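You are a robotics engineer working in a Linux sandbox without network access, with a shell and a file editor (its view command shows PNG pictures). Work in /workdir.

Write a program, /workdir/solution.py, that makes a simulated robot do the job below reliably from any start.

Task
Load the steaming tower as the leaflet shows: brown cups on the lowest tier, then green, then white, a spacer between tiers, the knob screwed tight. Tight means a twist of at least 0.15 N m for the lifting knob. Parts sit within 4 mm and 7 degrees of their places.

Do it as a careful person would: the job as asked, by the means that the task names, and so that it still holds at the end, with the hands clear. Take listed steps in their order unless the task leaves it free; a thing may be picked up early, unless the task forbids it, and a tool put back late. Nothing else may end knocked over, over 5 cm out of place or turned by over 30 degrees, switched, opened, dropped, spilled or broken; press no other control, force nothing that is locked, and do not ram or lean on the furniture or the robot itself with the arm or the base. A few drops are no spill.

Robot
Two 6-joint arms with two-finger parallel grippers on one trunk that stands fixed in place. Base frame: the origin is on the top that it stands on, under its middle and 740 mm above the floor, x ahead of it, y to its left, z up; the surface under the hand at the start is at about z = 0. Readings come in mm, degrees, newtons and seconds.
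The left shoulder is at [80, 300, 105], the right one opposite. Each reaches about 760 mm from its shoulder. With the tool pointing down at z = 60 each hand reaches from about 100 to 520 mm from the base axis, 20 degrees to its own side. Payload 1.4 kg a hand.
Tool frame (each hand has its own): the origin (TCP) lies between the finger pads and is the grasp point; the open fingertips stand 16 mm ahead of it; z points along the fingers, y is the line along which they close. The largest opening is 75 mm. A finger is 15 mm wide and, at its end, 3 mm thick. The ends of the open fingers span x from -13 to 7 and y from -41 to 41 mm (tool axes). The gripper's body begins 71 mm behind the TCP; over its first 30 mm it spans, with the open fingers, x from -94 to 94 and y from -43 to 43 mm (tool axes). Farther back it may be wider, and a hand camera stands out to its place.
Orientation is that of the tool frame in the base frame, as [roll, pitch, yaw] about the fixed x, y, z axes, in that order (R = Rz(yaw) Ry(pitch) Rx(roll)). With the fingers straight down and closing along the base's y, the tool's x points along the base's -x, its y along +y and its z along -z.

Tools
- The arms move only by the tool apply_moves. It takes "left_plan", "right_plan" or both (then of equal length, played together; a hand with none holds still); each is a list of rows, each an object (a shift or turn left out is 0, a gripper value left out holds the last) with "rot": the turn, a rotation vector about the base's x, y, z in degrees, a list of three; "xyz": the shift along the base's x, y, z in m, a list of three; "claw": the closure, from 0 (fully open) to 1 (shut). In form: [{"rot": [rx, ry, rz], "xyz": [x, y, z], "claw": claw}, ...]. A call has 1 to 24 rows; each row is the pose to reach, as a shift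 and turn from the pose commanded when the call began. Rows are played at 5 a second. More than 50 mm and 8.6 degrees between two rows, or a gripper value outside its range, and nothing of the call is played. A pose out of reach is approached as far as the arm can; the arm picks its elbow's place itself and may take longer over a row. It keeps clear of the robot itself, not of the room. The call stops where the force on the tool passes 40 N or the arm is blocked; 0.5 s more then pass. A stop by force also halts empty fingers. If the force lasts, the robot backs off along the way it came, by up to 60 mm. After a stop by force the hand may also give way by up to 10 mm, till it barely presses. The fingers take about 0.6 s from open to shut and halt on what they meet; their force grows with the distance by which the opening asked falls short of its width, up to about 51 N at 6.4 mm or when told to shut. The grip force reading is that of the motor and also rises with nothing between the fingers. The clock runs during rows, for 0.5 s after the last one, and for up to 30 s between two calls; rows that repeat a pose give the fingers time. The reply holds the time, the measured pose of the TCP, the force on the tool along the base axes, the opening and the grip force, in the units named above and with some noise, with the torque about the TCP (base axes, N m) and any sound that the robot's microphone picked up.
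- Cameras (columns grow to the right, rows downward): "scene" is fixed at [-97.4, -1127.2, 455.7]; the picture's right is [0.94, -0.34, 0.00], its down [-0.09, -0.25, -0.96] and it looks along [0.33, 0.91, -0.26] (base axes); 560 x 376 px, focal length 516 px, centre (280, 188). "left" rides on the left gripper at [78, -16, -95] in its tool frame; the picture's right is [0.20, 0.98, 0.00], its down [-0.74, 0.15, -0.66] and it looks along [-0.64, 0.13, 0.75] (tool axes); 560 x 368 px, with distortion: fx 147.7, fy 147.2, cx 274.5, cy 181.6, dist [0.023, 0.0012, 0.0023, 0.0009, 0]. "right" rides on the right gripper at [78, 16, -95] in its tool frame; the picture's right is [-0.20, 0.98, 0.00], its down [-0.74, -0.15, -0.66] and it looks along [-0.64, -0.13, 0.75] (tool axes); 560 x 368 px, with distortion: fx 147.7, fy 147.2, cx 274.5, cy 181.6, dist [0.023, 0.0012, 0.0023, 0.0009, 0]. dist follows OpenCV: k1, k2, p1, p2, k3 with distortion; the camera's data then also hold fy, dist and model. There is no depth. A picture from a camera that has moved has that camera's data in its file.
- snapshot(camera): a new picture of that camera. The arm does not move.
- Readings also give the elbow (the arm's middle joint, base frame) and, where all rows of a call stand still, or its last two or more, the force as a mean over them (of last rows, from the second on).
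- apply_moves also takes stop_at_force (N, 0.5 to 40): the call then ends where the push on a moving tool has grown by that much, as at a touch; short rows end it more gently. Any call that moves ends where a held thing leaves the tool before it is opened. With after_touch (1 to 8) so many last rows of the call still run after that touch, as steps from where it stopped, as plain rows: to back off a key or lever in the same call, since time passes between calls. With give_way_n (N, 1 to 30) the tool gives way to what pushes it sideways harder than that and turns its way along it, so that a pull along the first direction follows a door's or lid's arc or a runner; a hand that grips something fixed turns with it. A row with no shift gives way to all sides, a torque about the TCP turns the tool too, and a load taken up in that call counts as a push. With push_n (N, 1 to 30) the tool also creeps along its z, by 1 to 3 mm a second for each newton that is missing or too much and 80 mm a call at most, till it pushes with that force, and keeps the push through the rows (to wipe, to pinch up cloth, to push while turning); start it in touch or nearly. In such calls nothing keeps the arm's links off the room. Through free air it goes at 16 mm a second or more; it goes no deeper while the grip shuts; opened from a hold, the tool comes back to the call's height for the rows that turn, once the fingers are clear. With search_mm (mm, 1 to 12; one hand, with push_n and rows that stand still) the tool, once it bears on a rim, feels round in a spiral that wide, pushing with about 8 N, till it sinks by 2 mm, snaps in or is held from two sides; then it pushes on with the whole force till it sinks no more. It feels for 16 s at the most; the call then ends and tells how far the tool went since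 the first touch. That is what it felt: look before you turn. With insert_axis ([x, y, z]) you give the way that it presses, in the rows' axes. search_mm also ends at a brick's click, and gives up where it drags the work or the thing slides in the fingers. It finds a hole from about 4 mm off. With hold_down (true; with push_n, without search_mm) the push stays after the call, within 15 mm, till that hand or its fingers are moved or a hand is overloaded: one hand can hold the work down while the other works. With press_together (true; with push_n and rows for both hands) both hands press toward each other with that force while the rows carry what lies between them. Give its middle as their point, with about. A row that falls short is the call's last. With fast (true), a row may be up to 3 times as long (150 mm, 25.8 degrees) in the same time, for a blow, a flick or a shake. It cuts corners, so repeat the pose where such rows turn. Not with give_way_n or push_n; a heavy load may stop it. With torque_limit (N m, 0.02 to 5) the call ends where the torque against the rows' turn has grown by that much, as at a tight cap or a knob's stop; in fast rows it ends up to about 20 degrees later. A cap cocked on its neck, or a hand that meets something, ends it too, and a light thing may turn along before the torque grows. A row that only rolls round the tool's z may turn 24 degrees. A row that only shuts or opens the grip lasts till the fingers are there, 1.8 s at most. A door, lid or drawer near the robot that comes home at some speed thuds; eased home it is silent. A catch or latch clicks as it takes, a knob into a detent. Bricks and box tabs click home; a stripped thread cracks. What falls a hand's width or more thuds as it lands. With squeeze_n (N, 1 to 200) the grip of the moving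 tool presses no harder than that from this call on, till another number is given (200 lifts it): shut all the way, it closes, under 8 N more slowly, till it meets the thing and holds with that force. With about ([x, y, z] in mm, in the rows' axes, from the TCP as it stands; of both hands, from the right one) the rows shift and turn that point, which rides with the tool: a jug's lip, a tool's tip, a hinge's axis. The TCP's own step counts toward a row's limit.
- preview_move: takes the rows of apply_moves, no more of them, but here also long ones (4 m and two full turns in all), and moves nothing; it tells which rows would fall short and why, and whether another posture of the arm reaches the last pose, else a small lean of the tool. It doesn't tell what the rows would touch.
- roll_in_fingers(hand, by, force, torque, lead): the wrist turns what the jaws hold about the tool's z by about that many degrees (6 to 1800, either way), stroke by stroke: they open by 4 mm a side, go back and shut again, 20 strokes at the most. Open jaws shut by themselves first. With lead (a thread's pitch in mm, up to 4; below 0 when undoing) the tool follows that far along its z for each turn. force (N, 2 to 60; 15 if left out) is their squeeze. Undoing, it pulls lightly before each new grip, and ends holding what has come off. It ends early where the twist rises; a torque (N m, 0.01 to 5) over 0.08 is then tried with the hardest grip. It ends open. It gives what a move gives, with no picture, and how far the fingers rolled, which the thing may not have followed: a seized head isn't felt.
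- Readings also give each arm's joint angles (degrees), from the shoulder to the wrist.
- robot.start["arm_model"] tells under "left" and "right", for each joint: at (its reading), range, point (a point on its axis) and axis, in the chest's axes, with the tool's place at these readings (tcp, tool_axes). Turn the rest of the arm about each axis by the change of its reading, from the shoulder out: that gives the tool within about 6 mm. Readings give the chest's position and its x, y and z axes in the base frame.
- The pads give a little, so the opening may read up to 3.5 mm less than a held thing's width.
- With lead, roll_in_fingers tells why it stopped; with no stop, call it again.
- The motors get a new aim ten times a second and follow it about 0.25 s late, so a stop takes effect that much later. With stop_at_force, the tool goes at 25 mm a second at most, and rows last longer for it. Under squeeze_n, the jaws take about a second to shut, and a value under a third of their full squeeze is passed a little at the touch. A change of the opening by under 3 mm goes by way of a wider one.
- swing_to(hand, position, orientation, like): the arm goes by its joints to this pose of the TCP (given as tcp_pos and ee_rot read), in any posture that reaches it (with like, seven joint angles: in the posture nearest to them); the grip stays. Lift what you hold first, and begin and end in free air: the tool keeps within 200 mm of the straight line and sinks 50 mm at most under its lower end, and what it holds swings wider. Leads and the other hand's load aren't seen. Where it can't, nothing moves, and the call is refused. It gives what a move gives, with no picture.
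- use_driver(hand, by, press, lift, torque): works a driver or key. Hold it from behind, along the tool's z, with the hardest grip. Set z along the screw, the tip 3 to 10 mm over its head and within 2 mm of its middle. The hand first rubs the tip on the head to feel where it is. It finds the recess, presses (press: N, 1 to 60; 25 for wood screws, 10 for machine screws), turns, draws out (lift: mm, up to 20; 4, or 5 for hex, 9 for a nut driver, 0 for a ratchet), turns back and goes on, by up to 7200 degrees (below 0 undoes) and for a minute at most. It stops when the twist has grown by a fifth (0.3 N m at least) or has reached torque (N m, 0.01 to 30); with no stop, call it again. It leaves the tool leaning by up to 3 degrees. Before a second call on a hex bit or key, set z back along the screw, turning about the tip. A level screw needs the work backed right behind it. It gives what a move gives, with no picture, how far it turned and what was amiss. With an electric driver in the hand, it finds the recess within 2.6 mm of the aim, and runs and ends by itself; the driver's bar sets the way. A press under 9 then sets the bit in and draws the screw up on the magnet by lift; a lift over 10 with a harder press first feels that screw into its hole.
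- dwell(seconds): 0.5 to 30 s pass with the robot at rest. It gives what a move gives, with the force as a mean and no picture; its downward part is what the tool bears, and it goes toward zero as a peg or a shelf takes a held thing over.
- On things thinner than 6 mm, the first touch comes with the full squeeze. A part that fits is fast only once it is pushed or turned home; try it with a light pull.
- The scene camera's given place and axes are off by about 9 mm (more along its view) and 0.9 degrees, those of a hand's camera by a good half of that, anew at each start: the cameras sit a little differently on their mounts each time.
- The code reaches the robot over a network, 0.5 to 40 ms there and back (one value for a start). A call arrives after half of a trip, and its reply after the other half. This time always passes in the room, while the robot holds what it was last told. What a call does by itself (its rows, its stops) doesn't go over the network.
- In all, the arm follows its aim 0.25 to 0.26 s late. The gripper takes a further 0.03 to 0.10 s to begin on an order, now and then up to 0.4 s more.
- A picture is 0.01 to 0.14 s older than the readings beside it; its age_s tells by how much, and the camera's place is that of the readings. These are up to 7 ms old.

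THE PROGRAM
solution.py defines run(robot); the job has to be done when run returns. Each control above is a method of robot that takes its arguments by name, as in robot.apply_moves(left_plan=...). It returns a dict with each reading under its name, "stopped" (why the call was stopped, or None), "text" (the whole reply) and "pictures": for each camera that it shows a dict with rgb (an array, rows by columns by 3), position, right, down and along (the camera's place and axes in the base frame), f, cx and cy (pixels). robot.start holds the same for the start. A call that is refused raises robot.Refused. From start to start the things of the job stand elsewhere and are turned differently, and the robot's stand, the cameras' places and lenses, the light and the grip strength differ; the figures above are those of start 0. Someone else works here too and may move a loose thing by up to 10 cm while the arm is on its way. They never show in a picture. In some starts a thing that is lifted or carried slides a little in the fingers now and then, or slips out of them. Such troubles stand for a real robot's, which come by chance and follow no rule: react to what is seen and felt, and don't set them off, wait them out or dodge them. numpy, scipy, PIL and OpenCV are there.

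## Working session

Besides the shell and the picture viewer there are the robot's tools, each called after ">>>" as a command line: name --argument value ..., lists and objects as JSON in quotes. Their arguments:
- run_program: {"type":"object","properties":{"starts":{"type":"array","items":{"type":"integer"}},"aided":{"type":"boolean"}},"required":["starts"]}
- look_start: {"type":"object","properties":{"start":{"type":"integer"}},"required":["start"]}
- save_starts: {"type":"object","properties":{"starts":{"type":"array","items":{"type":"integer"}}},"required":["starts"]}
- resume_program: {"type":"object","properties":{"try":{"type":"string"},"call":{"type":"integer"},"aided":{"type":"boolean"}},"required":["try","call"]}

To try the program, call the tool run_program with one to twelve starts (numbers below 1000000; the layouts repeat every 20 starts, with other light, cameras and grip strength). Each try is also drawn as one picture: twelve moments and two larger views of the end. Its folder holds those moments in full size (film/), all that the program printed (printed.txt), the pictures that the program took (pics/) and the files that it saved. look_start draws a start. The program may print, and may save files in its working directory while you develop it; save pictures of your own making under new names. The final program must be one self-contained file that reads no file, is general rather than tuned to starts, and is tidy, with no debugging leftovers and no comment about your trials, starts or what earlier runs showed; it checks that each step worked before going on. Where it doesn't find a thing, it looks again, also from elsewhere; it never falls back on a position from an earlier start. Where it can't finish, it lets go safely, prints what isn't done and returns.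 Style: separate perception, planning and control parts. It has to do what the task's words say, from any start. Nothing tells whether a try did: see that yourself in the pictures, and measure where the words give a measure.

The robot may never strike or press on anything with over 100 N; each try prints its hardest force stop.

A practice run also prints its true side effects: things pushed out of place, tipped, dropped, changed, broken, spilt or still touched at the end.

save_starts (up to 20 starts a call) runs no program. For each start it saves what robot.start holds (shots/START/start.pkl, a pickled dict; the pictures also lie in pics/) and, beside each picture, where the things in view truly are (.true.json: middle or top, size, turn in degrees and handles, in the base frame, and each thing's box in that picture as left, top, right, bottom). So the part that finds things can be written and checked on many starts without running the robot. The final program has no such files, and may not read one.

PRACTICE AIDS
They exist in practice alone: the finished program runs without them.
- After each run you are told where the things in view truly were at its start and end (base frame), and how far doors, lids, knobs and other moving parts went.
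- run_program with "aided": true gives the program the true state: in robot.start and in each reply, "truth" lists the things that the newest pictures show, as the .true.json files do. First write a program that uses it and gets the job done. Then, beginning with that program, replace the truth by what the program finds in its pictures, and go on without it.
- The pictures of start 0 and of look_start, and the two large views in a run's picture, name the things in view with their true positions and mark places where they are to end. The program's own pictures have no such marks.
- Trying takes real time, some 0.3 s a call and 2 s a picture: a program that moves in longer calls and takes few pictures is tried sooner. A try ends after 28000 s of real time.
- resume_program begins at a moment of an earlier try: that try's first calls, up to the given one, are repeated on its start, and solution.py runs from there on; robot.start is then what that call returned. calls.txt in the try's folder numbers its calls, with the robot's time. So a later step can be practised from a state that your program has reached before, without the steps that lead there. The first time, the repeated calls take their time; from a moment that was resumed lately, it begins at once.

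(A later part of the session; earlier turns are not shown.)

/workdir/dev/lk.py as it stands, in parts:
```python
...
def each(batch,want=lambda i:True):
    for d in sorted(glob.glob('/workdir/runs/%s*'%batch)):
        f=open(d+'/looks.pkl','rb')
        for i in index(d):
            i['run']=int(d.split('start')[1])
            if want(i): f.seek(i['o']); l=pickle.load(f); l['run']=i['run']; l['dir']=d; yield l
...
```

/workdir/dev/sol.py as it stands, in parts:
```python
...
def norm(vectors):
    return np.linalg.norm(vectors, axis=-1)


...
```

```bash
cd /workdir; cat src/10_head.py src/15_model.py src/50_control.py
```

```text
"""Loads the steaming tower: cups, spacers and tiers in the leaflet's order, then the knob.

Lengths are in mm, angles in radians, poses are 4 x 4 matrices in the base frame.
The file has five parts: models, perception, planning, control and the job itself.
"""
import collections
import contextlib
import copy
import functools
import itertools
from dataclasses import dataclass, field

import cv2
import numpy as np
from scipy import ndimage
from scipy.optimize import least_squares
from scipy.spatial import ConvexHull
from scipy.spatial.transform import Rotation

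# ======================================================================================
# Models: geometry, the parts, the arms
# ======================================================================================

DEG = np.pi / 180
QUARTER = np.pi / 2
X, Y, Z = range(3)


def turn(axis, angle):
    """The pose (or array of poses) turned about a coordinate axis."""
    angle = np.asarray(angle, float)
    pose = np.zeros(angle.shape + (4, 4))
    i, j = (axis + 1) % 3, (axis + 2) % 3
    pose[..., axis, axis] = pose[..., 3, 3] = 1
    pose[..., i, i] = pose[..., j, j] = np.cos(angle)
    pose[..., j, i] = np.sin(angle)
    pose[..., i, j] = -pose[..., j, i]
    return pose


def shift(x=0.0, y=0.0, z=0.0):
    pose = np.eye(4)
    pose[:3, 3] = x, y, z
    return pose


def inverse(pose):
    return np.linalg.inv(pose)


def carry(pose, points):
    return points @ pose[:3, :3].T + pose[:3, 3]


def twist(step):
    """The pose made of a shift and a rotation vector."""
    pose = shift(*step[:3])
    pose[:3, :3] = Rotation.from_rotvec(step[3:]).as_matrix()
    return pose


def gap(a, b):
    """The shift and rotation vector that lead from pose a to pose b, in a's axes."""
    between = inverse(a) @ b
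    spin = Rotation.from_matrix(between[..., :3, :3]).as_rotvec()
    return np.concatenate([between[..., :3, 3], spin], axis=-1)


def norm(vectors):
    return np.linalg.norm(vectors, axis=-1)


def wrap(angle, period=2 * np.pi):
    return (angle + period / 2) % period - period / 2


def yaw_of(pose):
    return np.arctan2(pose[1, 0], pose[0, 0])


def lean_of(pose):
    return np.arccos(np.clip(pose[2, 2], -1, 1))


def upright(xy, z=0.0, yaw=0.0):
    return shift(xy[0], xy[1], z) @ turn(Z, yaw)


def compass(count, start=0.0):
    """Level unit vectors, evenly spread."""
    angles = start + np.arange(count) * 2 * np.pi / count
    return np.c_[np.cos(angles), np.sin(angles), np.zeros(count)]


# A part's frame lies on its axis, in the face that the camera measures: the rim of a cup
# or spacer, the top of the knob, the upper side of a disc. FACE is its height over the foot.
CUPS = ("brown cup", "green cup", "white cup")
FACE = {**dict.fromkeys(CUPS, 26.0), "spacer": 26.0, "knob": 28.0, "tier": 3.3, "base": 19.3}
RADIUS = {**dict.fromkeys(CUPS, 26.0), "spacer": 10.0, "knob": 15.0, "tier": 82.0, "base": 82.0}
PROFILE = {**dict.fromkeys(CUPS, ((26, 0), (26, -14), (16, -26))), "spacer": ((10.2, 0), (10.2, -26)),    # (radius, height)
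           "knob": ((10.2, 0), (14.7, -4), (14, -14), (10.2, -28)), "tier": ((82, 0), (82, -3.3))}
WEIGHT = {**dict.fromkeys(CUPS, 0.5), "spacer": 0.2, "knob": 0.2, "tier": 2.7}     # N
DISCS = ("tier", "base")
HOLES = 50 * compass(4)
HOLE_RADIUS, HUB_RADIUS = 22.0, 12.0
HUB_TOP, COLLAR_TOP, POST_TOP, STUD_TOP, SEATED_RIM = 13.7, 13.7, 94.5, 112.7, 14.0    # over a disc's face
THREAD_LENGTH, PITCH = 6.3, 1.0
TIGHT = 0.15    # N m beyond what it takes to turn the loose knob
TIER_PLAY = 5 * DEG
VENTS = np.vstack([radius * compass(4, QUARTER / 2 + aside)
                   for radius, aside in ((30, 0), (46, 0), (60, 0), (72, 0.11), (72, -0.11))])

SIDE = {"left": -1, "right": 1}
UPPER_ARM, FOREARM, WRIST, TOOL = (0, 0, 264), (-60, 0, 245), (0, 0, 74.03), (44, 0, 166.27)
SHOULDER_OFFSET = 20.0
JOINT_LOW = np.array([-140, -88, 28, -88, -88, -118]) * DEG
JOINT_HIGH = np.array([140, 118, 175, 88, 88, 118]) * DEG
MOUNT = {"left": twist([78, -16, -95, -0.5995, -0.4896, 1.3038]),
         "right": twist([78, 16, -95, -0.5135, -0.6330, 1.6895])}


def shell(kind):
    """Rings of points on a part's surface."""
    return np.vstack([radius * compass(24) + [0, 0, z] for radius, z in PROFILE[kind]])


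def shoulder(hand):
    return np.array([60.0, -300.0 * SIDE[hand], 105.0])


def chain(joints):
    """Tool pose(s) relative to the arm's first joint."""
    q = np.moveaxis(np.asarray(joints), -1, 0)
    return (turn(Z, q[0]) @ shift(SHOULDER_OFFSET) @ turn(Y, q[1]) @ shift(*UPPER_ARM)
            @ turn(Y, q[2]) @ shift(*FOREARM) @ turn(Y, q[3]) @ shift(*WRIST)
            @ turn(X, q[4]) @ turn(Z, q[5]) @ shift(*TOOL))


def forward(hand, joints):
    """Tool pose(s) as the motors reckon them."""
    return shift(*shoulder(hand)) @ chain(joints)


def backward(hand, pose):
    """Joint angles for tool pose(s) as the motors reckon them, regardless of the joints' limits."""
    wrist = (pose @ shift(*-np.array(TOOL)))[..., :3, 3] - shoulder(hand)
    swing = np.arctan2(wrist[..., 1], wrist[..., 0])
    rest = turn(Z, -swing) @ pose
    pitch = np.arctan2(rest[..., 0, 2], rest[..., 2, 2]) % (2 * np.pi)
    out = norm(wrist[..., :2]) - SHOULDER_OFFSET - WRIST[2] * np.sin(pitch)
    up = wrist[..., 2] - WRIST[2] * np.cos(pitch)
    upper, fore = norm(UPPER_ARM), norm(FOREARM)
    cosine = (out ** 2 + up ** 2 - upper ** 2 - fore ** 2) / (2 * upper * fore)
    bend = np.arccos(np.clip(cosine, -1, 1))
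    lift = np.arctan2(out, up) - np.arctan2(fore * np.sin(bend), upper + fore * cosine)
    elbow = bend + np.arctan2(-FOREARM[0], FOREARM[2])
    return np.stack([swing, lift, elbow, pitch - lift - elbow, -np.arcsin(rest[..., 1, 2]),
                     np.arctan2(rest[..., 1, 0], rest[..., 1, 1])], axis=-1)


def within_limits(joints, margin=0.0):
    return ((joints > JOINT_LOW + margin) & (joints < JOINT_HIGH - margin)).all(axis=-1)


def gravity_torques(joints):
    """Rough load of the arm's own weight on each joint, in N m."""
    pitch = np.cumsum(np.moveaxis(joints, -1, 0)[1:4], axis=0)
    hand = 1.3 * np.sin(pitch[2])
    fore = hand + 4.4 * np.sin(pitch[1] - 0.24)
    upper = fore + 7.8 * np.sin(pitch[0])
    return np.stack([0 * hand, upper, fore, hand, 0 * hand, 0 * hand], axis=-1)


class ArmModel:
    """Where an arm's tool and camera truly are, given its joint readings.

    The errors are each joint's offset, its play and its give under load, then a twist of the
    arm's stand and a twist of the camera on its mount."""

    SPREAD = np.r_[np.r_[0.5, 0.7, 0.7, 2.5, 2.0, 2.5, [0.1] * 6, [0.15] * 6] * DEG,
                   10, 4, 3, np.r_[0.3, 1.2, 0.2] * DEG, 4, 4, 5, [0.5 * DEG] * 3]

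    def __init__(self, hand, rest):
        self.hand = hand
        self.errors = np.zeros(len(self.SPREAD))
        self.expected = self.errors.copy()
        # The readings are truest at the rest posture: errors that move the TCP there are unlikely.
        drift = np.array([(self.tool(rest, nudge=1e-5 * unit) - self.tool(rest))[:3, 3] / 1e-5
                          for unit in np.eye(len(self.SPREAD))])
        self.certainty = np.diag(self.SPREAD ** -2.0) + drift @ drift.T

    def play(self, lag, nudge=0.0):
        return (self.errors + nudge)[6:12] * np.tanh(lag / (0.2 * DEG))

    def tool(self, joints, lag=0.0, nudge=0.0):
        offset, _, give, stand, _ = np.split(self.errors + nudge, 5)
        true = joints + offset + self.play(lag, nudge) + give * gravity_torques(joints)
        return shift(*shoulder(self.hand)) @ twist(stand) @ chain(true)

    def mount(self, nudge=0.0):
        return MOUNT[self.hand] @ twist((self.errors + nudge)[-6:])

    def camera(self, joints, lag=0.0, nudge=0.0):
        return self.tool(joints, lag, nudge) @ self.mount(nudge)

    def joints(self, pose):
        """The joint readings at which the tool truly has the given pose(s)."""
        offset, _, give, stand, _ = np.split(self.errors, 5)
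        foot = shift(*shoulder(self.hand))
        joints = backward(self.hand, foot @ inverse(foot @ twist(stand)) @ pose) - offset
        return joints - give * gravity_torques(joints - give * gravity_torques(joints))


def box(xs, ys, zs):
    return np.array(list(itertools.product(xs, ys, zs)), float)


def hand_pieces(hand, opening):
    """Corners of the convex pieces of a hand in its tool frame; the camera's own come last."""
    half, side = opening / 2, SIDE[hand]
    neck = box((-30, 7.5), (0, 8), [-15])
    finger = [np.r_[box((-5, 5), (0, 3), [16]), neck], np.r_[neck, box((-75, 7.5), (0, 24), [-55])],
              box((-94, 7.5), (0, 24), (-57, -70))]
    pieces = [(piece + [0, half, 0]) * [1, way, 1] for way in (-1, 1) for piece in finger]
    pieces += [box((-94, 7.5), (-38, 38), (-61, -71)), box((-86, -2), (-46, 46), (-71, -90))]
    pieces += [np.vstack([31 * compass(12) + [-TOOL[0], 0, z] for z in (-98, -195)])]
    pieces += [carry(MOUNT[hand], box((-13, 13), (-13, 13), (-25, 0)))]
    pieces += [np.r_[box([-15], (-6, 6), (-112, -124)), box([85], 16 * side + np.r_[-6, 6], (-98, -110))]]
    return pieces


# ======================================================================================
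# Control
# ======================================================================================

MISS_WEIGHTS = np.array([1, 1, 0.4, 0.5 / DEG, 0.5 / DEG, 0.6 / DEG])


class Arm:
    """Moves one arm along joint paths, leading each joint by what friction and load hold it back."""

    STIFFNESS = np.repeat([80.0, 10.0], 3)      # N m per radian of lead
    FRICTION = np.repeat([0.54, 0.09], 3)       # N m, without load
    JERK = np.array([0.06, 0.09, 0.12, 0.1, 0.1, 0.1]) * DEG
    FULL_OPENING, ROWS, ROW_SHIFT, ROW_TURN = 75.0, 24, 48.0, 8.4 * DEG

    def __init__(self, robot, hand):
        self.robot, self.hand = robot, hand
        self.read(robot.start)
        self.aim = self.joints.copy()
        self.bias, self.drag = np.zeros(6), np.zeros(6)
        self.model = ArmModel(hand, self.joints)
        self.load = None        # the held part, with its pose in the tool frame
        self.source = None      # where that part was taken
        self.shut = False

    def read(self, reply):
        pose = shift(*reply[f"{self.hand}_tcp_pos"])
        pose[:3, :3] = Rotation.from_euler("xyz", reply[f"{self.hand}_ee_rot"], degrees=True).as_matrix()
        self.joints = backward(self.hand, pose)
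        self.opening = reply[f"{self.hand}_width"]
        self.reply = reply

    @property
    def tool(self):
        return self.model.tool(self.joints, self.joints - self.aim)

    def holding_at(self, pose):
        """The tool pose that has the held part at a pose."""
        return pose @ inverse(self.load.pose)

    def swing(self, aim):
        """Goes to joint angles through free air, which also makes the commanded pose known."""
        pose = forward(self.hand, aim)
        angles = Rotation.from_matrix(pose[:3, :3]).as_euler("xyz", degrees=True)
        self.read(self.robot.swing_to(hand=self.hand, position=pose[:3, 3].tolist(), orientation=angles.tolist()))
        self.aim = np.array(self.joints if self.reply["stopped"] else aim)

    def play(self, aims, opening=None, **options):
        """Commands a row for each set of joint angles; tells whether the robot took them as they were."""
        start, poses = forward(self.hand, self.aim), forward(self.hand, np.array(aims))
        spins = Rotation.from_matrix(poses[:, :3, :3] @ start[:3, :3].T).as_rotvec(degrees=True)
        rows = [{"xyz": ((pose - start)[:3, 3] / 1000).tolist(), "rot": spin.tolist()}
                for pose, spin in zip(poses, spins)]
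        if opening is not None:
            rows = [{**row, "claw": float(np.clip(1 - opening / self.FULL_OPENING, 0, 1))} for row in rows]
        self.read(self.robot.apply_moves(**{f"{self.hand}_plan": rows}, **options))
        way_back, self.aim = [*aims[::-1], self.aim], np.array(aims[-1])
        stopped, short = self.reply["stopped"], "out of reach" in self.reply["text"]
        if stopped or short:
            self.retake(way_back)
        if self.load and (self.opening < 0.7 * GRIPS[self.load.kind].width or "left the tool" in (stopped or "")):
            kind, self.load = self.load.kind, None
            raise Hitch(f"the {kind} has left the fingers")
        if stopped:
            raise Hitch(stopped)
        return not short

    def retake(self, way_back=()):
        """Makes the commanded pose known again after the robot has changed it."""
        for aim in (self.joints + self.band(self.joints)[0], *way_back):
            with contextlib.suppress(self.robot.Refused):
                if norm((chain(aim) - chain(self.joints))[:3, 3]) < 50:
                    return self.swing(aim)
        self.aim = self.joints.copy()

    def band(self, joints):
        """Middle and half width of the leads at which the joints stay at rest."""
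        heights = chain(joints[..., None, :] + 1e-3 * np.eye(7, 6, -1))[..., 2, 3]
        burden = (WEIGHT[self.load.kind] if self.load else 0) * (heights[..., :1] - heights[..., 1:])
        friction = self.FRICTION + 0.14 * abs(gravity_torques(joints) + burden)
        return self.bias - burden / self.STIFFNESS, self.drag + friction / self.STIFFNESS

    def leads(self, joints):
        """How far the command must be ahead of each step of a path; idle joints are eased off."""
        middle, half = self.band(self.joints)
        ways = [np.clip((self.aim - self.joints - middle) / half, -0.35, 0.35)]
        for step in np.diff(joints, axis=0, prepend=[self.joints]):
            ways.append(np.clip(ways[-1] + step / (0.04 * DEG), -1, 1))
        middle, half = self.band(joints)
        return middle + np.array(ways[1:]) * half, ways[-1]

    def follow(self, path, pace=1.0, free=True):
        """Moves along a joint path, easing in and out, and comes to rest.

        What a move through free air leaves undone corrects the later leads."""
        path = np.vstack([self.joints, path])
        if np.isnan(path).any():
            raise Hitch("a pose is out of reach")
        along = np.r_[0, np.cumsum(self.strides(forward(self.hand, path)) + 1e-9)]
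        for count in range(int(1.3 * along[-1] / pace) + 1, self.ROWS - 1):
            speed = np.minimum(np.minimum(np.arange(count) + 1, np.arange(count)[::-1] + 0.4), 3)
            stops = along[-1] * np.cumsum(speed) / speed.sum()
            joints = np.array([np.interp(stops, along, angles) for angles in path.T]).T
            leads, ways = self.leads(joints)
            aims = np.clip(joints + leads, JOINT_LOW, JOINT_HIGH)
            if self.strides(forward(self.hand, np.vstack([self.aim, aims]))).max() < 1:
                free &= self.play([*aims, aims[-1], aims[-1]])
                undone = np.clip(joints[-1] - self.joints, -DEG, DEG) * (free & (abs(ways) == 1))
                self.bias = np.clip(self.bias + 0.2 * undone, -0.6 * DEG, 0.6 * DEG)
                self.drag = np.clip(self.drag + 0.1 * undone * ways, -0.25 * DEG, 0.6 * DEG)
                return
        middle = np.array([np.interp(along[-1] / 2, along, angles) for angles in path.T])
        self.follow([*path[1:][along[1:] < along[-1] / 2], middle], pace, free)
        self.follow(path[along > along[-1] / 2], pace, free)

    def strides(self, poses):
        """The steps between poses, in rows of the greatest length."""
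        steps = gap(poses[:-1], poses[1:])
        return np.maximum(norm(steps[:, :3]) / self.ROW_SHIFT, norm(steps[:, 3:]) / self.ROW_TURN)

    def miss(self, pose, tool=None):
        """The shift of the held part's foot (or the TCP) and the turn by which the tool is off a pose."""
        tool = self.tool if tool is None else tool
        point = self.load.pose @ [0, 0, -FACE[self.load.kind], 1] if self.load else np.eye(4)[3]
        spin = Rotation.from_matrix((tool @ inverse(pose))[..., :3, :3]).as_rotvec()
        return np.concatenate([((tool - pose) @ point)[..., :3], spin], axis=-1)

    def posture(self, pose, lean):
        """Joint angles for a tool pose. Joints move in jerks, so as few as possible are stirred."""
        joints = reach(self.model, pose[None], lean)[0]
        if np.isnan(joints).any():
            raise Hitch("a pose is out of reach")
        misses = self.miss(pose, self.model.tool(joints + 1e-4 * np.eye(7, 6, -1))) * MISS_WEIGHTS
        effect, rest = (misses[1:] - misses[0]).T / 1e-4, np.r_[misses[0, :3], 0, 0, 0]
        here, options = self.joints + self.model.play(self.joints - self.aim), []
        for stirred in map(np.array, itertools.product((False, True), repeat=6)):
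            step = np.where(stirred, 0, here - joints)
            step[stirred] = np.linalg.lstsq(effect[:, stirred], -rest - effect @ step, rcond=None)[0]
            cost = ((rest + effect @ step) ** 2).sum() + ((effect * self.JERK * stirred) ** 2).sum()
            goal = joints + step - self.model.play(np.sign(here - joints - step))
            options.append((cost, np.where(stirred, goal, self.joints)))
        return min(options, key=lambda option: option[0])[1]

    def glide(self, pose, pace=0.25, lean=3 * DEG, free=True):
        """Moves straight to a tool pose."""
        step = gap(self.tool, pose)
        shares = np.linspace(0, 1, int(norm(step[:3]) / 12) + 2)[1:]
        path = reach(self.model, np.array([self.tool @ twist(share * step) for share in shares]), 40 * DEG)
        self.follow([*path[:-1], self.posture(pose, lean)], pace, free)

    def settle(self, pose, within, tries=4, lean=3 * DEG):
        """Glides to a pose and corrects until the miss is small."""
        for _ in range(tries):
            if norm((self.miss(pose) * MISS_WEIGHTS)[[0, 1, 2, 5]]) > within:
                self.glide(pose, lean=lean)
        if norm(self.miss(pose)[:3]) > 8:
            raise Hitch("the hand does not get to its place")

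    def nod(self, by, free=True):
        """Raises or lowers the tool by the shoulder alone, which keeps all other joints exactly in place."""
        self.follow([nodded(self.joints, by)], 0.2, free)

    def feel_down(self):
        """Presses down lightly and feels round until the held part sinks."""
        self.read(self.robot.apply_moves(**{f"{self.hand}_plan": [{}] * 2}, push_n=6, search_mm=4,
                                         insert_axis=[0, 0, -1]))
        self.retake()

    def wind(self, tools, twists):
        """Turns the tool through poses, a little at a time, adding the twist that each step takes to
        a list. Ends, and tells so, when that has grown to a tight screw's and stays there."""
        path = reach(self.model, tools, 3 * DEG)

        def is_tight(stretch):
            self.follow(stretch, free=False)
            twists.append((self.reply[f"{self.hand}_torque"][2] + (self.STIFFNESS * (self.aim - self.joints))[5]) / 2)
            grown = np.array(twists[-3:]) - np.median(twists)
            return grown[-1] > 1.5 * TIGHT or grown.min() > TIGHT

        return any(is_tight(path[k:k + 3]) and is_tight(path[k + 3:k + 4]) for k in range(1, len(path) - 3, 3))

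    def rise(self, by):
        self.glide(raised(self.tool, by), pace=0.3, lean=most_lean(self.load))

    def open(self, opening):
        """Opens the jaws gently, or sets their width."""
        self.load, self.shut = None, False
        if abs(opening - self.opening) > 3:
            self.play([self.aim] * 2, opening)

    def let_go(self):
        if self.shut:
            self.open(max(self.opening, GRIPS["spacer"].width) + RELEASE + 1)

    def hold(self, kind, pose):
        """Notes that the shut jaws hold a part, which they have centred."""
        self.load, self.source = Part(kind, inverse(self.tool) @ pose), pose[:3, 3]
        self.load.pose[1, 3] = 0

    def close(self, squeeze):
        self.shut = True
        self.play([self.aim] * 3, 0.0, squeeze_n=squeeze)

    def shoot(self):
        picture = self.robot.snapshot(camera=self.hand)["pictures"][self.hand]
        return Shot(self.hand, picture["rgb"], self.joints, self.joints - self.aim, self.opening)
```

```bash
cd /workdir; cat src/60_job.py
```

```text
# ======================================================================================
# The job
# ======================================================================================

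LEAFLET = ([CUPS[0]] * 4 + ["spacer", "tier"] + [CUPS[1]] * 4 + ["spacer", "tier"] + [CUPS[2]] * 4 + ["knob"])

# Looks over the table: bearing (toward the other arm), distance and roll of the hand.
SURVEY = ((-60, 260, -75), (-25, 260, -75), (10, 260, -75), (45, 260, -75), (60, 370, 0), (30, 370, 0),
          (0, 370, 0), (-30, 370, 0), (-10, 280, 75), (25, 280, 75), (60, 280, 75), (40, 215, 0), (-5, 215, 0))
PARK = (-50, 215, 0)
SURVEY_HEIGHT = 185.0
TRIES = 10      # for each step of the leaflet


def lookout(hand, bearing, distance, roll):
    return pose_of(hand, [bearing * DEG * SIDE[hand], distance, SURVEY_HEIGHT, roll * DEG * SIDE[hand], 0, 0])


class Job:
    def __init__(self, robot):
        self.arms = {hand: Arm(robot, hand) for hand in SIDE}
        self.models = {hand: arm.model for hand, arm in self.arms.items()}
        self.lenses = {hand: Lens(robot.start["pictures"][hand]) for hand in SIDE}
        self.tables = {}
        self.world = World()
        self.active = self.arms["right"]        # the other arm is parked
        self.failed = []                        # hand and grasp of each transfer that went wrong
        self.twists = [0.15]                    # what each step of turning the knob took, after a first guess
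        self.hitches = (Hitch, robot.Refused, np.linalg.LinAlgError)

    # ---- Looking

    def view(self, shot):
        model = self.models[shot.hand]
        view = View(shot.rgb, self.lenses[shot.hand], self.tables[shot.hand], model.camera(shot.joints, shot.lag))
        view.hide(model.tool(shot.joints, shot.lag), hand_pieces(shot.hand, shot.opening)[:-2])
        return view

    def look(self, arm):
        return self.view(arm.shoot())

    def sweep(self, arm, aside):
        """Pictures of the table from high above."""
        shots = []
        arm.swing(reach(arm.model, raised(arm.tool, SURVEY_HEIGHT - arm.tool[2, 3])[None], 40 * DEG)[0])
        for stance in (*np.add(SURVEY, [aside, 0, 0]), PARK):
            arm.follow(reach(arm.model, lookout(arm.hand, *stance)[None], 40 * DEG))
            shots.append(arm.shoot())
        self.tables[arm.hand] = np.median([table_colour(shot.rgb) for shot in shots], axis=0)
        return shots

    def survey(self):
        """Looks over the table with both hands, calibrates the arms and maps the parts and the room."""
        shots = []
        for aside in (0, -15):
            shots += [shot for arm in self.arms.values() for shot in self.sweep(arm, aside)]
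            for first_pass in (True, False):
                for shot in shots:
                    shot.sightings = find_landmarks(self.view(shot))
                calibrate(self.models, shots)
                for hand in self.arms if first_pass else ():
                    fit_mount(self.models[hand], self.lenses[hand], [shot for shot in shots if shot.hand == hand])
            self.world = World()
            if self.world.chart([self.view(shot) for shot in shots]):
                return
        raise Hitch("the tower was not found")

    def peek(self, arm, poses):
        """Views from those of some poses that can be reached."""
        views = []
        for pose in poses:
            with contextlib.suppress(NoWay):
                self.travel(arm, self.overlook(arm, pose))
                views.append(self.look(arm))
                self.world.update(views[-1])
        return views

    def inspect(self, place):
        """Close views of a place from three sides."""
        def strain(arm):
            return max(abs(norm((place - shoulder(arm.hand))[:2]) - 310), 110) - 40 * (arm is self.active)

        arm = min(self.arms.values(), key=strain)
        return self.peek(arm, plan_inspection(Space(self.world), arm.model, place))

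    def search(self, kind):
        """Looks for the parts of a kind whose place is not known: under the hand, wherever something
        like one shows, and all over the table. Gives one that has fallen over, if it finds one."""
        world, under = self.world, self.active.tool[:3, 3]
        origin = np.r_[under[:2], world.tower.floor(under) + FACE[kind] / 2]
        arms = sorted(self.arms.values(), key=lambda arm: arm is not self.active)
        lookouts = [(arm, [lookout(arm.hand, *stance)]) for arm in arms for stance in SURVEY]
        hints, visited = [origin], []
        while world.lacks(kind):
            hints = [part.pose[:3, 3] for part in world.loose(kind) if part.votes == 1] + hints
            hints = [hint for hint in hints if all(norm((hint - place)[:2]) > 45 for place in visited)]
            if hints and len(visited) < 20:
                visited.append(hints[0])
                views = self.inspect(hints[0])
            elif lookouts:
                views = self.peek(*lookouts.pop(0))
            else:
                break
            world.tower.admit(views, kind)
            for pose in find_fallen(views, kind, world) if world.lacks(kind) else ():
                if len(views) > 1 and norm((middle_of(kind, pose) - visited[-1])[:2]) < 60:
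                    return Part(kind, pose)
                hints.append(middle_of(kind, pose))
            hints.sort(key=lambda hint: norm(hint - origin))
        return None

    def feel_for_spacer(self, arm):
        """Shuts the jaws round the post to tell whether a lost spacer has dropped onto it."""
        tower, grip = self.world.tower, GRIPS["spacer"]
        seat = tower.seats("spacer")[0]
        tool, entry = plan_feeling(Space(self.world), arm.model, tower, seat), entry_height("spacer", seat)
        self.travel(arm, raised(tower.pose @ tool, entry), wary=False)
        arm.open(grip.opening)
        tower.track(self.look(arm), widely=False)
        arm.settle(tower.pose @ tool, 2.0)
        arm.close(8.0)
        if abs(arm.opening - grip.width) < 3:
            tower.stack.append(Part("spacer", seat))
        arm.let_go()
        arm.glide(raised(tower.pose @ tool, entry), pace=0.4, lean=15 * DEG)

    def check_load(self, arm):
        """Measures how the held part lies in the fingers. Gives the view, with that part masked."""
        view, load = self.look(arm), arm.load
        load.pose = inverse(arm.tool) @ refit(view, load.kind, arm.tool @ load.pose, SLIDING)
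        view.hide(arm.tool @ load.pose, load.corners(), windows=load.windows())
        return view

    def find_tower(self, arm, view):
        """Finds the tower in a view, or else from other places nearby."""
        tower, tried = self.world.tower, [arm.tool]
        while not tower.track(view):
            if len(tried) > 4:
                raise Hitch("the tower is not in view")
            tried.append(plan_viewpoint(Space(self.world), arm.model, view, tower, tried, arm.opening, arm.load))
            self.travel(arm, tried[-1])
            view = self.check_load(arm) if arm.load else self.look(arm)

    # ---- Moving

    def travel(self, arm, goal, wary=True, short=0.0):
        """Takes the hand through free air, to a goal or some way short of it, after parking the other arm."""
        if arm is not self.active:
            self.park()
            arm.retake()    # a stop of one arm resets the commanded pose of both
        self.active = arm
        route = plan_route(Space(self.world), arm.model, arm.tool, goal, arm.opening, arm.load, wary)
        far = np.flatnonzero(norm(arm.model.tool(route)[:, :2, 3] - goal[:2, 3]) >= short)
        arm.follow(route[:far.max(initial=0) + 1], 0.8 if arm.load else 1.0)

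    def park(self):
        self.travel(self.active, lookout(self.active.hand, *PARK))

    def overlook(self, arm, pose):
        """The lowest pose over a given one that is safe even if the tower has been moved."""
        poses = np.array([raised(pose, by) for by in range(0, 150, 10)])
        joints = reach(arm.model, poses, most_lean(arm.load))
        valid = np.isfinite(joints).all(1)
        if not valid.any():
            raise NoWay("a pose is out of reach")
        return poses[valid][Space(self.world).crowding(arm.model, joints[valid], arm.load).argmin()]

    # ---- Picking up

    def confirm(self, arm, part, may_be_hidden=False):
        """Looks at a part again; it and the tower must be where the plan had them."""
        before = np.array([part.pose[:3, 3], self.world.tower.pose[:3, 3]])
        view = self.look(arm)
        if part not in self.world.update(view):
            fitted = refit(view, part.kind, part.pose, LEVEL)
            if part not in self.world.candidates or (fitted is part.pose and not may_be_hidden):
                self.world.doubt(part)
                raise Hitch(f"the {part.kind} is not where it was")
            part.pose = upright(fitted[:2, 3], FACE[part.kind], yaw_of(fitted))
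        if norm(before - [part.pose[:3, 3], self.world.tower.pose[:3, 3]]).max() > 8:
            raise Hitch(f"the {part.kind} or the tower has moved")

    def check_room(self, arm, pose, without=()):
        spare = Space(self.world, without).spare(arm.model, reach(arm.model, pose[None], 8 * DEG), arm.opening, arm.load)
        if spare[0] < -3:
            raise Hitch("something is in the way")

    def pick(self, arm, part, hold):
        grip, yaw = GRIPS[part.kind], yaw_of(part.pose)

        def grasp():
            return part.pose @ turn(Z, yaw + wrap(yaw_of(part.pose) - yaw, QUARTER) - yaw_of(part.pose)) @ inverse(hold)

        self.travel(arm, self.overlook(arm, raised(grasp(), HOVER)))
        arm.open(grip.opening)
        if arm.tool[2, 3] > grasp()[2, 3] + HOVER + 15:
            self.confirm(arm, part, may_be_hidden=True)
            self.travel(arm, raised(grasp(), HOVER), wary=False)
        self.confirm(arm, part)
        self.check_room(arm, grasp(), [part])
        arm.settle(raised(grasp(), 16), 2.0)
        arm.settle(grasp(), 1.0, tries=2)
        part.pose = refit(self.look(arm), part.kind, part.pose, LEVEL)
        arm.settle(grasp(), 1.5, tries=2)
        arm.close(grip.squeeze)
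        self.world.forget(part)
        if abs(arm.opening - grip.width + 1) > 4.5:
            raise Hitch(f"the fingers missed the {part.kind}")
        arm.hold(part.kind, refit(self.look(arm), part.kind, grasp() @ hold, LEVEL))
        arm.rise(HOVER + 5)
        self.check_load(arm)

    def right(self, part):
        """Takes a fallen part and stands it on the table."""
        grip = LOW_GRIPS[part.kind]
        self.world.forget_unsure(part.kind)
        ways = {arm: plan_gathering(Space(self.world), arm.model, part, self.failed) for arm in self.arms.values()}
        arm = min(ways, key=lambda arm: ways[arm][0] - 15 * (arm is self.active))
        cost, grasp = ways[arm]
        if np.isinf(cost):
            raise NoWay(f"the fallen {part.kind} is out of reach")
        self.failed.append((arm.hand, grasp))
        self.travel(arm, self.overlook(arm, raised(grasp, HOVER)))
        arm.open(grip.opening)
        self.travel(arm, raised(grasp, HOVER), wary=False)
        arm.settle(raised(grasp, 24), 2.0)
        arm.settle(grasp, 1.5, tries=2)
        arm.close(grip.squeeze)
        if arm.opening < 0.7 * grip.width:
            raise Hitch(f"the fingers missed the fallen {part.kind}")
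        arm.hold(part.kind, part.pose)
        arm.rise(HOVER)
        self.put_away(arm)
        self.failed.pop()

    # ---- Putting down

    def put_away(self, arm):
        """Stands the held part on a free place near where it was taken."""
        space = Space(self.world)
        places = free_places(space, arm.load.kind, 18, [arm.hand], [arm.source])
        if elbow_room(space, arm.source[None])[0] > RADIUS[arm.load.kind] + 1:
            places.append(arm.source)
        self.set_down(arm, plan_standing(space, arm.model, arm.load, places))

    def set_down(self, arm, spot):
        """Puts the held part on the table, in a given pose."""
        self.travel(arm, self.overlook(arm, arm.holding_at(raised(spot, HOVER))))
        self.world.update(self.check_load(arm))
        self.check_room(arm, arm.holding_at(raised(spot, 8)))
        self.travel(arm, arm.holding_at(raised(spot, HOVER)), wary=False)
        arm.settle(arm.holding_at(raised(spot, 6)), 2.0)
        arm.glide(arm.holding_at(raised(spot, -1)), free=False)
        self.world.candidates.append(Part(arm.load.kind, upright(spot[:2, 3], FACE[arm.load.kind], yaw_of(spot))))
        arm.let_go()
        arm.rise(HOVER)
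        self.world.update(self.look(arm))

    def over(self, arm, seat, height):
        """The tool pose that has the held part at a height over a seat."""
        return arm.holding_at(raised(self.world.tower.pose @ seat, height))

    def bring(self, arm, seats):
        """Carries the held part to just over a seat. Gives that seat, turned as the part will be."""
        tower, load = self.world.tower, arm.load
        for _ in range(4):
            planned = tower.pose
            k, yaw = plan_setting(Space(self.world), arm.model, load, [planned @ seat for seat in seats],
                                  tower_rise(load.kind, seats[0], load.pose))
            seat = seats[k] @ turn(Z, yaw)
            entry = entry_height(load.kind, seat)
            self.travel(arm, self.over(arm, seat, entry + 8), wary=False, short=RADIUS[load.kind] + 65)
            if not tower.track(self.check_load(arm)):
                self.travel(arm, self.overlook(arm, self.over(arm, seat, entry + 8)))
                self.find_tower(arm, self.check_load(arm))
            if norm(((tower.pose - planned) @ seat)[:3, 3]) < 8:
                self.travel(arm, self.over(arm, seat, entry + 8), wary=False)
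                tower.track(self.check_load(arm), widely=False)
                return seat
        raise Hitch("the tower keeps moving")

    def thread(self, arm, seat):
        """Lowers the held part until the post, or the stud, is felt to have entered it."""
        contact, entry = contact_height(arm.load.kind, seat), entry_height(arm.load.kind, seat)
        sink = 3.5 if arm.load.kind == "knob" else 6.0
        for _ in range(4):
            goal = self.over(arm, seat, contact)
            hover = nodded(reach(arm.model, goal[None], 5 * DEG)[0], entry - contact)
            if np.isnan(hover).any():
                break
            arm.settle(arm.model.tool(hover), 1.0, lean=5 * DEG)
            arm.nod(-sink - 5 - arm.miss(goal)[2], free=False)
            if arm.miss(goal)[2] > -sink:
                arm.nod(-8, free=False)
            if arm.miss(goal)[2] > -sink:
                arm.feel_down()
            self.check_load(arm)
            miss = arm.miss(self.over(arm, seat, contact))
            if miss[2] < -sink and norm(miss[:2]) < 7:
                return
            arm.rise(entry - contact - miss[2])
            self.world.tower.track(self.check_load(arm))
        raise Hitch(f"the {arm.load.kind} does not go on")

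    def lower(self, arm, seat):
        """Takes the held part down to its seat, or as near as the hand can go."""
        kind = arm.load.kind
        lowest = release_height(kind, seat, arm.load.pose)
        for _ in range(3):
            if kind in CUPS:
                arm.settle(self.over(arm, seat, 20), 1.5, tries=3)
                arm.settle(self.over(arm, seat, 8), 1.0, tries=3)
            arm.glide(self.over(arm, seat, lowest), free=False)
            self.check_load(arm)
            miss = arm.miss(self.over(arm, seat, lowest))
            if max(norm(miss[:2]), miss[2]) < (4 if kind in CUPS else 8):
                return
        raise Hitch(f"the {kind} does not reach its seat")

    def place(self, arm, seats):
        """Puts the held part on the tower."""
        tower, kind = self.world.tower, arm.load.kind
        seat = self.bring(arm, seats)
        if kind not in CUPS:
            self.thread(arm, seat)
        if kind == "knob":
            hold, arm.load = arm.load.pose, None
            tower.stack.append(Part(kind, seat))
            self.stroke(arm, hold)
            return
        self.lower(arm, seat)
        away = self.over(arm, seat, entry_height(kind, seat) - 10 * (kind not in CUPS))
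        tower.stack.append(Part(kind, seat))
        arm.let_go()
        arm.glide(away, pace=0.4, lean=15 * DEG)
        view = self.look(arm)
        self.world.update(view)
        if kind != "spacer" and not tower.bears(view, kind, seat):      # a spacer was felt to be on the post
            tower.stack.pop()
            raise Hitch(f"the {kind} is not seen on its seat")

    # ---- Screwing

    def stroke(self, arm, hold):
        """Turns the knob as far as one grasp can; tells whether it has become tight."""
        tower, grip = self.world.tower, GRIPS["knob"]
        turns = len(self.twists) / 24
        knob = raised(tower.pose @ tower.stack[-1].pose, max(THREAD_LENGTH - PITCH * turns, 2))
        tools = plan_stroke(Space(self.world), arm.model, knob, hold, arm.tool if arm.shut else None)
        if not len(tools):
            raise NoWay("the knob is out of reach")
        if not arm.shut:
            here = norm(gap(arm.tool, tools)[:, 3:]).argmin()
            if norm((arm.tool - tools[here])[:2, 3]) > 10:
                self.travel(arm, raised(tools[here], 30), wary=False)
                self.find_tower(arm, self.look(arm))
                return False
            arm.open(grip.opening)
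            arm.follow(reach(arm.model, tools[here::-1], 3 * DEG))
            arm.settle(tools[0], 1.2)
            arm.close(grip.squeeze)
            if abs(arm.opening - grip.width) > 4:
                tower.stack.pop()
                raise Hitch("the knob is not on the stud")
        tight = arm.wind(raised(tools, -5), self.twists)
        arm.open(grip.opening)
        tower.track(self.look(arm))
        return tight

    def tighten(self):
        tower = self.world.tower
        seat = tower.stack[-1].pose
        hand, hold = plan_twisting(Space(self.world), self.models, raised(tower.pose @ seat, THREAD_LENGTH),
                                   self.active.hand)
        arm = self.arms[hand]
        if not any(self.stroke(arm, hold) for _ in range(40)):
            raise Hitch("the knob does not get tight")
        arm.rise(25)
        view = self.look(arm)
        tower.track(view)
        if SEAT_TOLERANCE < tower.misfit(view, "knob", seat) < np.inf:
            raise Hitch("the knob binds before it is home")
        tower.tight = True

    # ---- The whole job

    def add(self, kind):
        """Takes the next step toward having one more part of a kind on the tower."""
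        missing = self.world.missing(kind)
        if kind == "spacer" and self.world.lacks(kind) and self.world.tower.floor(self.active.tool[:3, 3]):
            self.feel_for_spacer(self.active)
        fallen = self.search(kind)
        if fallen:
            self.right(fallen)
        elif self.world.missing(kind) == missing:
            self.transfer(Planner(self.world, self.models, kind, self.failed).choose())

    def transfer(self, move):
        arm, seats = self.arms[move.hand], self.world.tower.seats(move.part.kind)
        self.failed.append((move.hand, move.part.pose @ inverse(move.hold)))
        self.pick(arm, move.part, move.hold)
        if move.seat is None:
            _, yaw = plan_setting(Space(self.world), arm.model, arm.load, [move.spot], TABLE_RISE)
            self.set_down(arm, move.spot @ turn(Z, yaw))
        else:
            self.place(arm, sorted(seats, key=lambda seat: abs(seat - move.seat).sum()))
        self.failed.pop()

    def recover(self):
        """Gets the hand free after a hitch, putting down what it holds."""
        arm = self.active
        if not arm.load:
            arm.let_go()
        near_tower = norm((arm.tool - self.world.tower.pose)[:2, 3]) < 100
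        arm.rise(max((170 if near_tower else 80) - arm.tool[2, 3], 0))
        if arm.load:
            self.put_away(arm)
        self.world.update(self.look(arm))

    def work(self):
        """Takes the leaflet's steps in turn, trying each again after a hitch."""
        tower, tries, troubled = self.world.tower, collections.Counter(), False
        while not tower.tight and tries[len(tower.stack)] < TRIES:
            step = len(tower.stack)
            tries[step] += 1
            try:
                if troubled:
                    self.recover()
                troubled = False
                if step < len(LEAFLET):
                    self.add(LEAFLET[step])
                else:
                    self.tighten()
            except self.hitches as hitch:
                print(f"Step {step + 1}: {hitch}.")
                troubled = True

    def shed(self):
        """Lowers a part that could not be put away onto whatever is under it, and lets go."""
        arm = self.active
        if arm.load:
            poses = np.array([raised(arm.tool, -by) for by in range(0, 200, 3)])
            joints = reach(arm.model, poses[1:], most_lean(arm.load))
            free = Space(self.world).spare(arm.model, joints, arm.opening, arm.load) > -2
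            arm.glide(poses[free.argmin()], lean=most_lean(arm.load), free=False)
            arm.let_go()
            arm.rise(HOVER)

    def leave(self):
        """Leaves the hands empty and clear of the work."""
        for step in (self.recover, self.shed, self.park) if self.world.tower else ():
            with contextlib.suppress(*self.hitches):
                step()

    def undone(self):
        tower = self.world.tower or Tower(None)
        return [f"put on a {kind}" for kind in LEAFLET[len(tower.stack):]] + ["tighten the knob"] * (not tower.tight)


def run(robot):
    job = Job(robot)
    try:
        job.survey()
        job.work()
    except job.hitches as hitch:
        print(f"Survey: {hitch}.")
    finally:
        job.leave()
        print(f"Not done: {', '.join(job.undone())}." if job.undone() else "The tower is loaded and its knob is tight.")
```

```bash
cd /workdir; cat dev/lk.py; ls runs/021_start233; cat runs/021_start233/printed.txt
```

```text
import pickle,sys,numpy as np,cv2
from sol import *
from vis0 import mont
np.set_printoptions(precision=2,suppress=True,linewidth=220)
def looks(run):
    f=open(f'/workdir/runs/{run}/looks.pkl','rb'); out=[]
    while 1:
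        try: out.append(pickle.load(f))
        except Exception as e: return out
def sheet(ims,cols,fn,scale=1):
    ims=[cv2.resize(i,None,fx=scale,fy=scale,interpolation=cv2.INTER_CUBIC) for i in ims]
    while len(ims)%cols: ims.append(ims[0]*0)
    cv2.imwrite('/workdir/v/'+fn,np.vstack([np.hstack(ims[k:k+cols]) for k in range(0,len(ims),cols)])[...,::-1])
def lab(im,t):
    im=np.ascontiguousarray(im).copy(); cv2.putText(im,str(t),(4,14),0,0.45,(255,255,0)); return im
def zoom(v,T,size=70,n=280,gain=150,gamma=1.0):
    c=v.camera[:3,3]; z=(T-c)/norm(T-c); x=np.cross(z,[0,0,1]); x/=norm(x); y=np.cross(z,x)
    g=np.linspace(-size/2,size/2,n); rgb,seen=v.sample(np.eye(4),T+g[None,:,None]*x+g[:,None,None]*y,cv2.INTER_CUBIC)
    im=np.ascontiguousarray(np.clip(np.maximum(rgb,0)**gamma*gain,0,255).astype(np.uint8))
    def px(P):
        r=P-c; r=r/(r@z)[...,None]*norm(T-c); return (np.stack([r@x,r@y],-1)/size+.5)*(n-1)
    return im,px
def dots(im,P,c=(255,0,0)):
    for p in np.reshape(P,(-1,2)): cv2.circle(im,tuple((p*16).astype(int)),12,c,-1,cv2.LINE_AA,4)
def calls(run,upto=10**9):
    f=open(f'/workdir/runs/{run}/calls.pkl','rb'); out=[]
    while len(out)<=upto:
        try: out.append(pickle.load(f))
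        except Exception as e: break
    return out
import glob,os
Tower.play=0.0
NAME={'bean':CUPS[0],'pand':CUPS[1],'shri':CUPS[2],'cup ':'tier','tier':'spacer','lift':'knob','towe':'base'}
def index(d):
    if not os.path.exists(d+'/idx.pkl'):
        f=open(d+'/looks.pkl','rb'); out=[]
        while 1:
            o=f.tell()
            try: l=pickle.load(f)
            except Exception: break
            a=l['job'].arms[l['shot'].hand]; out.append(dict(o=o,n=l['n'],tag=l['tag'],load=a.load and a.load.kind,stack=len(l['job'].world.tower.stack)))
        pickle.dump(out,open(d+'/idx.pkl','wb'))
    return pickle.load(open(d+'/idx.pkl','rb'))
def each(batch,want=lambda i:True):
    for d in sorted(glob.glob('/workdir/runs/%s*'%batch)):
        f=open(d+'/looks.pkl','rb')
        for i in index(d):
            i['run']=int(d.split('start')[1])
            if want(i): f.seek(i['o']); l=pickle.load(f); l['run']=i['run']; l['dir']=d; yield l
def one(batch,run,n): return next(each(batch+'_start%d'%run,lambda i:i['n']==n))
def true(l,kind,near):
    T=[t for t in l['truth'] or [] if NAME.get(t['name'][:4])==kind]
    t=min(T,key=lambda t:norm(np.subtract(t['centre'],near)),default=None)
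    return t if t and norm(np.subtract(t['centre'],near)[:2])<30 else None
if __name__=='__main__':
    L={l['n']:l for l in looks(sys.argv[1])}
    sheet([lab(L[int(n)]['shot'].rgb,n) for n in sys.argv[2:]],min(3,len(sys.argv)-2),'lk.png')
calls.pkl
calls.txt
film
film.png
idx.pkl
log.txt
looks.pkl
pics
printed.txt
room.pkl
solution.py
Step 8: no clear way was found.
Step 10: the green cup is not seen on its seat.
The tower is loaded and its knob is tight.
```

```bash
cd /workdir/dev; cat > t52.py <<'E'
from lk import *
import sys
last=None
for l in each(sys.argv[1]):
    t=[t for t in l['truth'] or [] if t['name'].startswith('tower')]
    p=np.r_[t[0]['centre'][:2],t[0]['yaw']] if t else None
    if p is not None and (last is None or norm(p-last)>1.5):
        print(l['n'],l['tag'][-50:],p); last=p
E
python t52.py 021_start233 | head -30; head -30 ../runs/021_start233/log.txt | cut -c1-220; grep -n "HITCH" ../runs/021_start*/log.txt | cut -c1-250
```

```text
61 add/transfer/pick/confirm [186.  86.   3.]
697 tighten/<genexpr>/stroke [185.  87.  -4.]
[58 84] tower [186.4  87.2  19.3   0.    0.    2.9] {'brown': [11, 10, 8, 6], 'green': [11, 9, 8, 5], 'white': [11, 10, 7, 6], 'space': [8, 8], 'tier': [10, 8], 'knob': [7], 'base': []}
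[58 84] PLAN brown cup right cost 11 [ 417.8 -181.8] tilt 0 seat [50.  0. 14.] spot None
[61 112]   track 0 [0. 0. 0.]
[62 114]   glide z47.5 miss [-1.  -0.2  1.5] [-0.2 -0.4  0.4] F [3.  0.7 0.4] w 69.9
[63 115]   glide z31.5 miss [-1.4 -0.4 -0.6] [-0.4  0.2  0.4] F [-0.1 -0.2  1. ] w 69.9
[64 116]   glide z31.5 miss [-1.5 -0.8  0. ] [-0.3  0.1  0.4] F [ 0.7  0.1 -0.5] w 69.9
[66 117]   glide z31.5 miss [ 1.4 -0.4 -0.6] [-0.1 -0.7  0. ] F [2.  1.  0.1] w 69.9
[67 120]   closed 50.8 10.3
[69 122]   glide z75.9 miss [ 0.3 -0.3 -3.2] [-0.   0.2 -0.1] F [-0.3  0.4 -2.2] w 50.8
[70 122]   hold [-0.  -0.1  4.7] d [ 0.1 -0.1 -0.2] [-0.  0. -0.] w 50.8
[72 125]   hold [ 0.  -0.1  4.8] d [0.1 0.  0. ] [ 0.  0. -0.] w 50.8
[72 125]   track 0 [0. 0. 0.]
[74 127]   hold [ 0.1 -0.1  4.6] d [ 0.1 -0.  -0.1] [ 0.  0. -0.] w 50.8
[74 127]   track 32 [-0.7 -0.2  0. ]
[76 129]   hold [ 0.1 -0.1  4.7] d [0. 0. 0.] [-0.  0. -0.] w 50.8
[76 129]   track 23 [-0.2 -0.4  0. ]
[77 131]   glide z58.0 miss [-0.3  0.7  2.2] [ 0.1  0.  -0.1] F [0.9 1.4 0.4] w 50.8
[78 132]   glide z46.0 miss [ 0.8 -0.2  2.2] [ 0.1 -0.3 -0.1] F [0.7 0.8 0.7] w 50.8
[79 133]   glide z46.0 miss [ 0.5 -0.1  1.2] [-0.  -0.1 -0.4] F [-0.9 -1.2  0.4] w 50.8
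[80 134]   glide z38.0 miss [0.8 0.9 1.7] [-0.4  0.1 -0.3] F [-0.4 -0.9  0.3] w 50.8
[81 134]   hold [ 0.2 -0.1  4.6] d [ 0.1  0.  -0.1] [ 0.  0. -0.] w 50.8
[83 137]   glide z69.9 miss [-0.2  0.2  0.1] [ 0.4  0.1 -0. ] F [ 0.2  0.2 -1.2] w 64.1
[84 137]   track 31 [0.  0.  0.1]
[84 137] PLACED brown cup [('bean c', 0.5, 0.7, 20.0, -148.0, 0)]
[84 137] PLAN brown cup right cost 12 [ 335.1 -266.7] tilt 10 seat [-50.   0.  14.] spot None
[87 144]   track 0 [0. 0. 0.]
[88 146]   glide z47.2 miss [ 1.6 -0.8  0.9] [ 0.1  0.2 -0.1] F [-0.1  0.7  1.4] w 70.1
[89 147]   glide z31.2 miss [0.1 0.1 0.8] [ 0.2 -0.   0.1] F [ 0.2 -0.5  1.2] w 70.1
[91 150]   closed 50.8 9.9
[93 152]   glide z76.0 miss [-1.   0.3 -1. ] [-0.1  0.4  0.1] F [ 0.1 -0.4 -2.5] w 50.8
../runs/021_start221/log.txt:211:[309 438] HITCH in glide the spacer has left the fingers
../runs/021_start227/log.txt:23:[83 134] HITCH in place the brown cup is not seen on its seat
../runs/021_start228/log.txt:171:[268 401] HITCH in travel no clear way was found
../runs/021_start228/log.txt:235:[350 538] HITCH in travel the spacer has left the fingers
../runs/021_start228/log.txt:288:[428 727] HITCH in glide the spacer has left the fingers
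../runs/021_start232/log.txt:345:[481 698] HITCH in lower the hand does not get to its place
../runs/021_start232/log.txt:373:[513 749] HITCH in lower the hand does not get to its place
../runs/021_start232/log.txt:401:[545 799] HITCH in lower the hand does not get to its place
../runs/021_start232/log.txt:429:[576 847] HITCH in lower the hand does not get to its place
../runs/021_start233/log.txt:143:[231 380] HITCH in travel no clear way was found
../runs/021_start233/log.txt:209:[316 533] HITCH in place the green cup is not seen on its seat
../runs/021_start235/log.txt:146:[233 334] HITCH in pick the hand does not get to its place
../runs/021_start237/log.txt:201:[301 440] HITCH in confirm the spacer is not where it was
../runs/021_start237/log.txt:208:[307 448] HITCH in confirm the spacer is not where it was
../runs/021_start238/log.txt:206:[304 456] HITCH in pick the fingers missed the spacer
```

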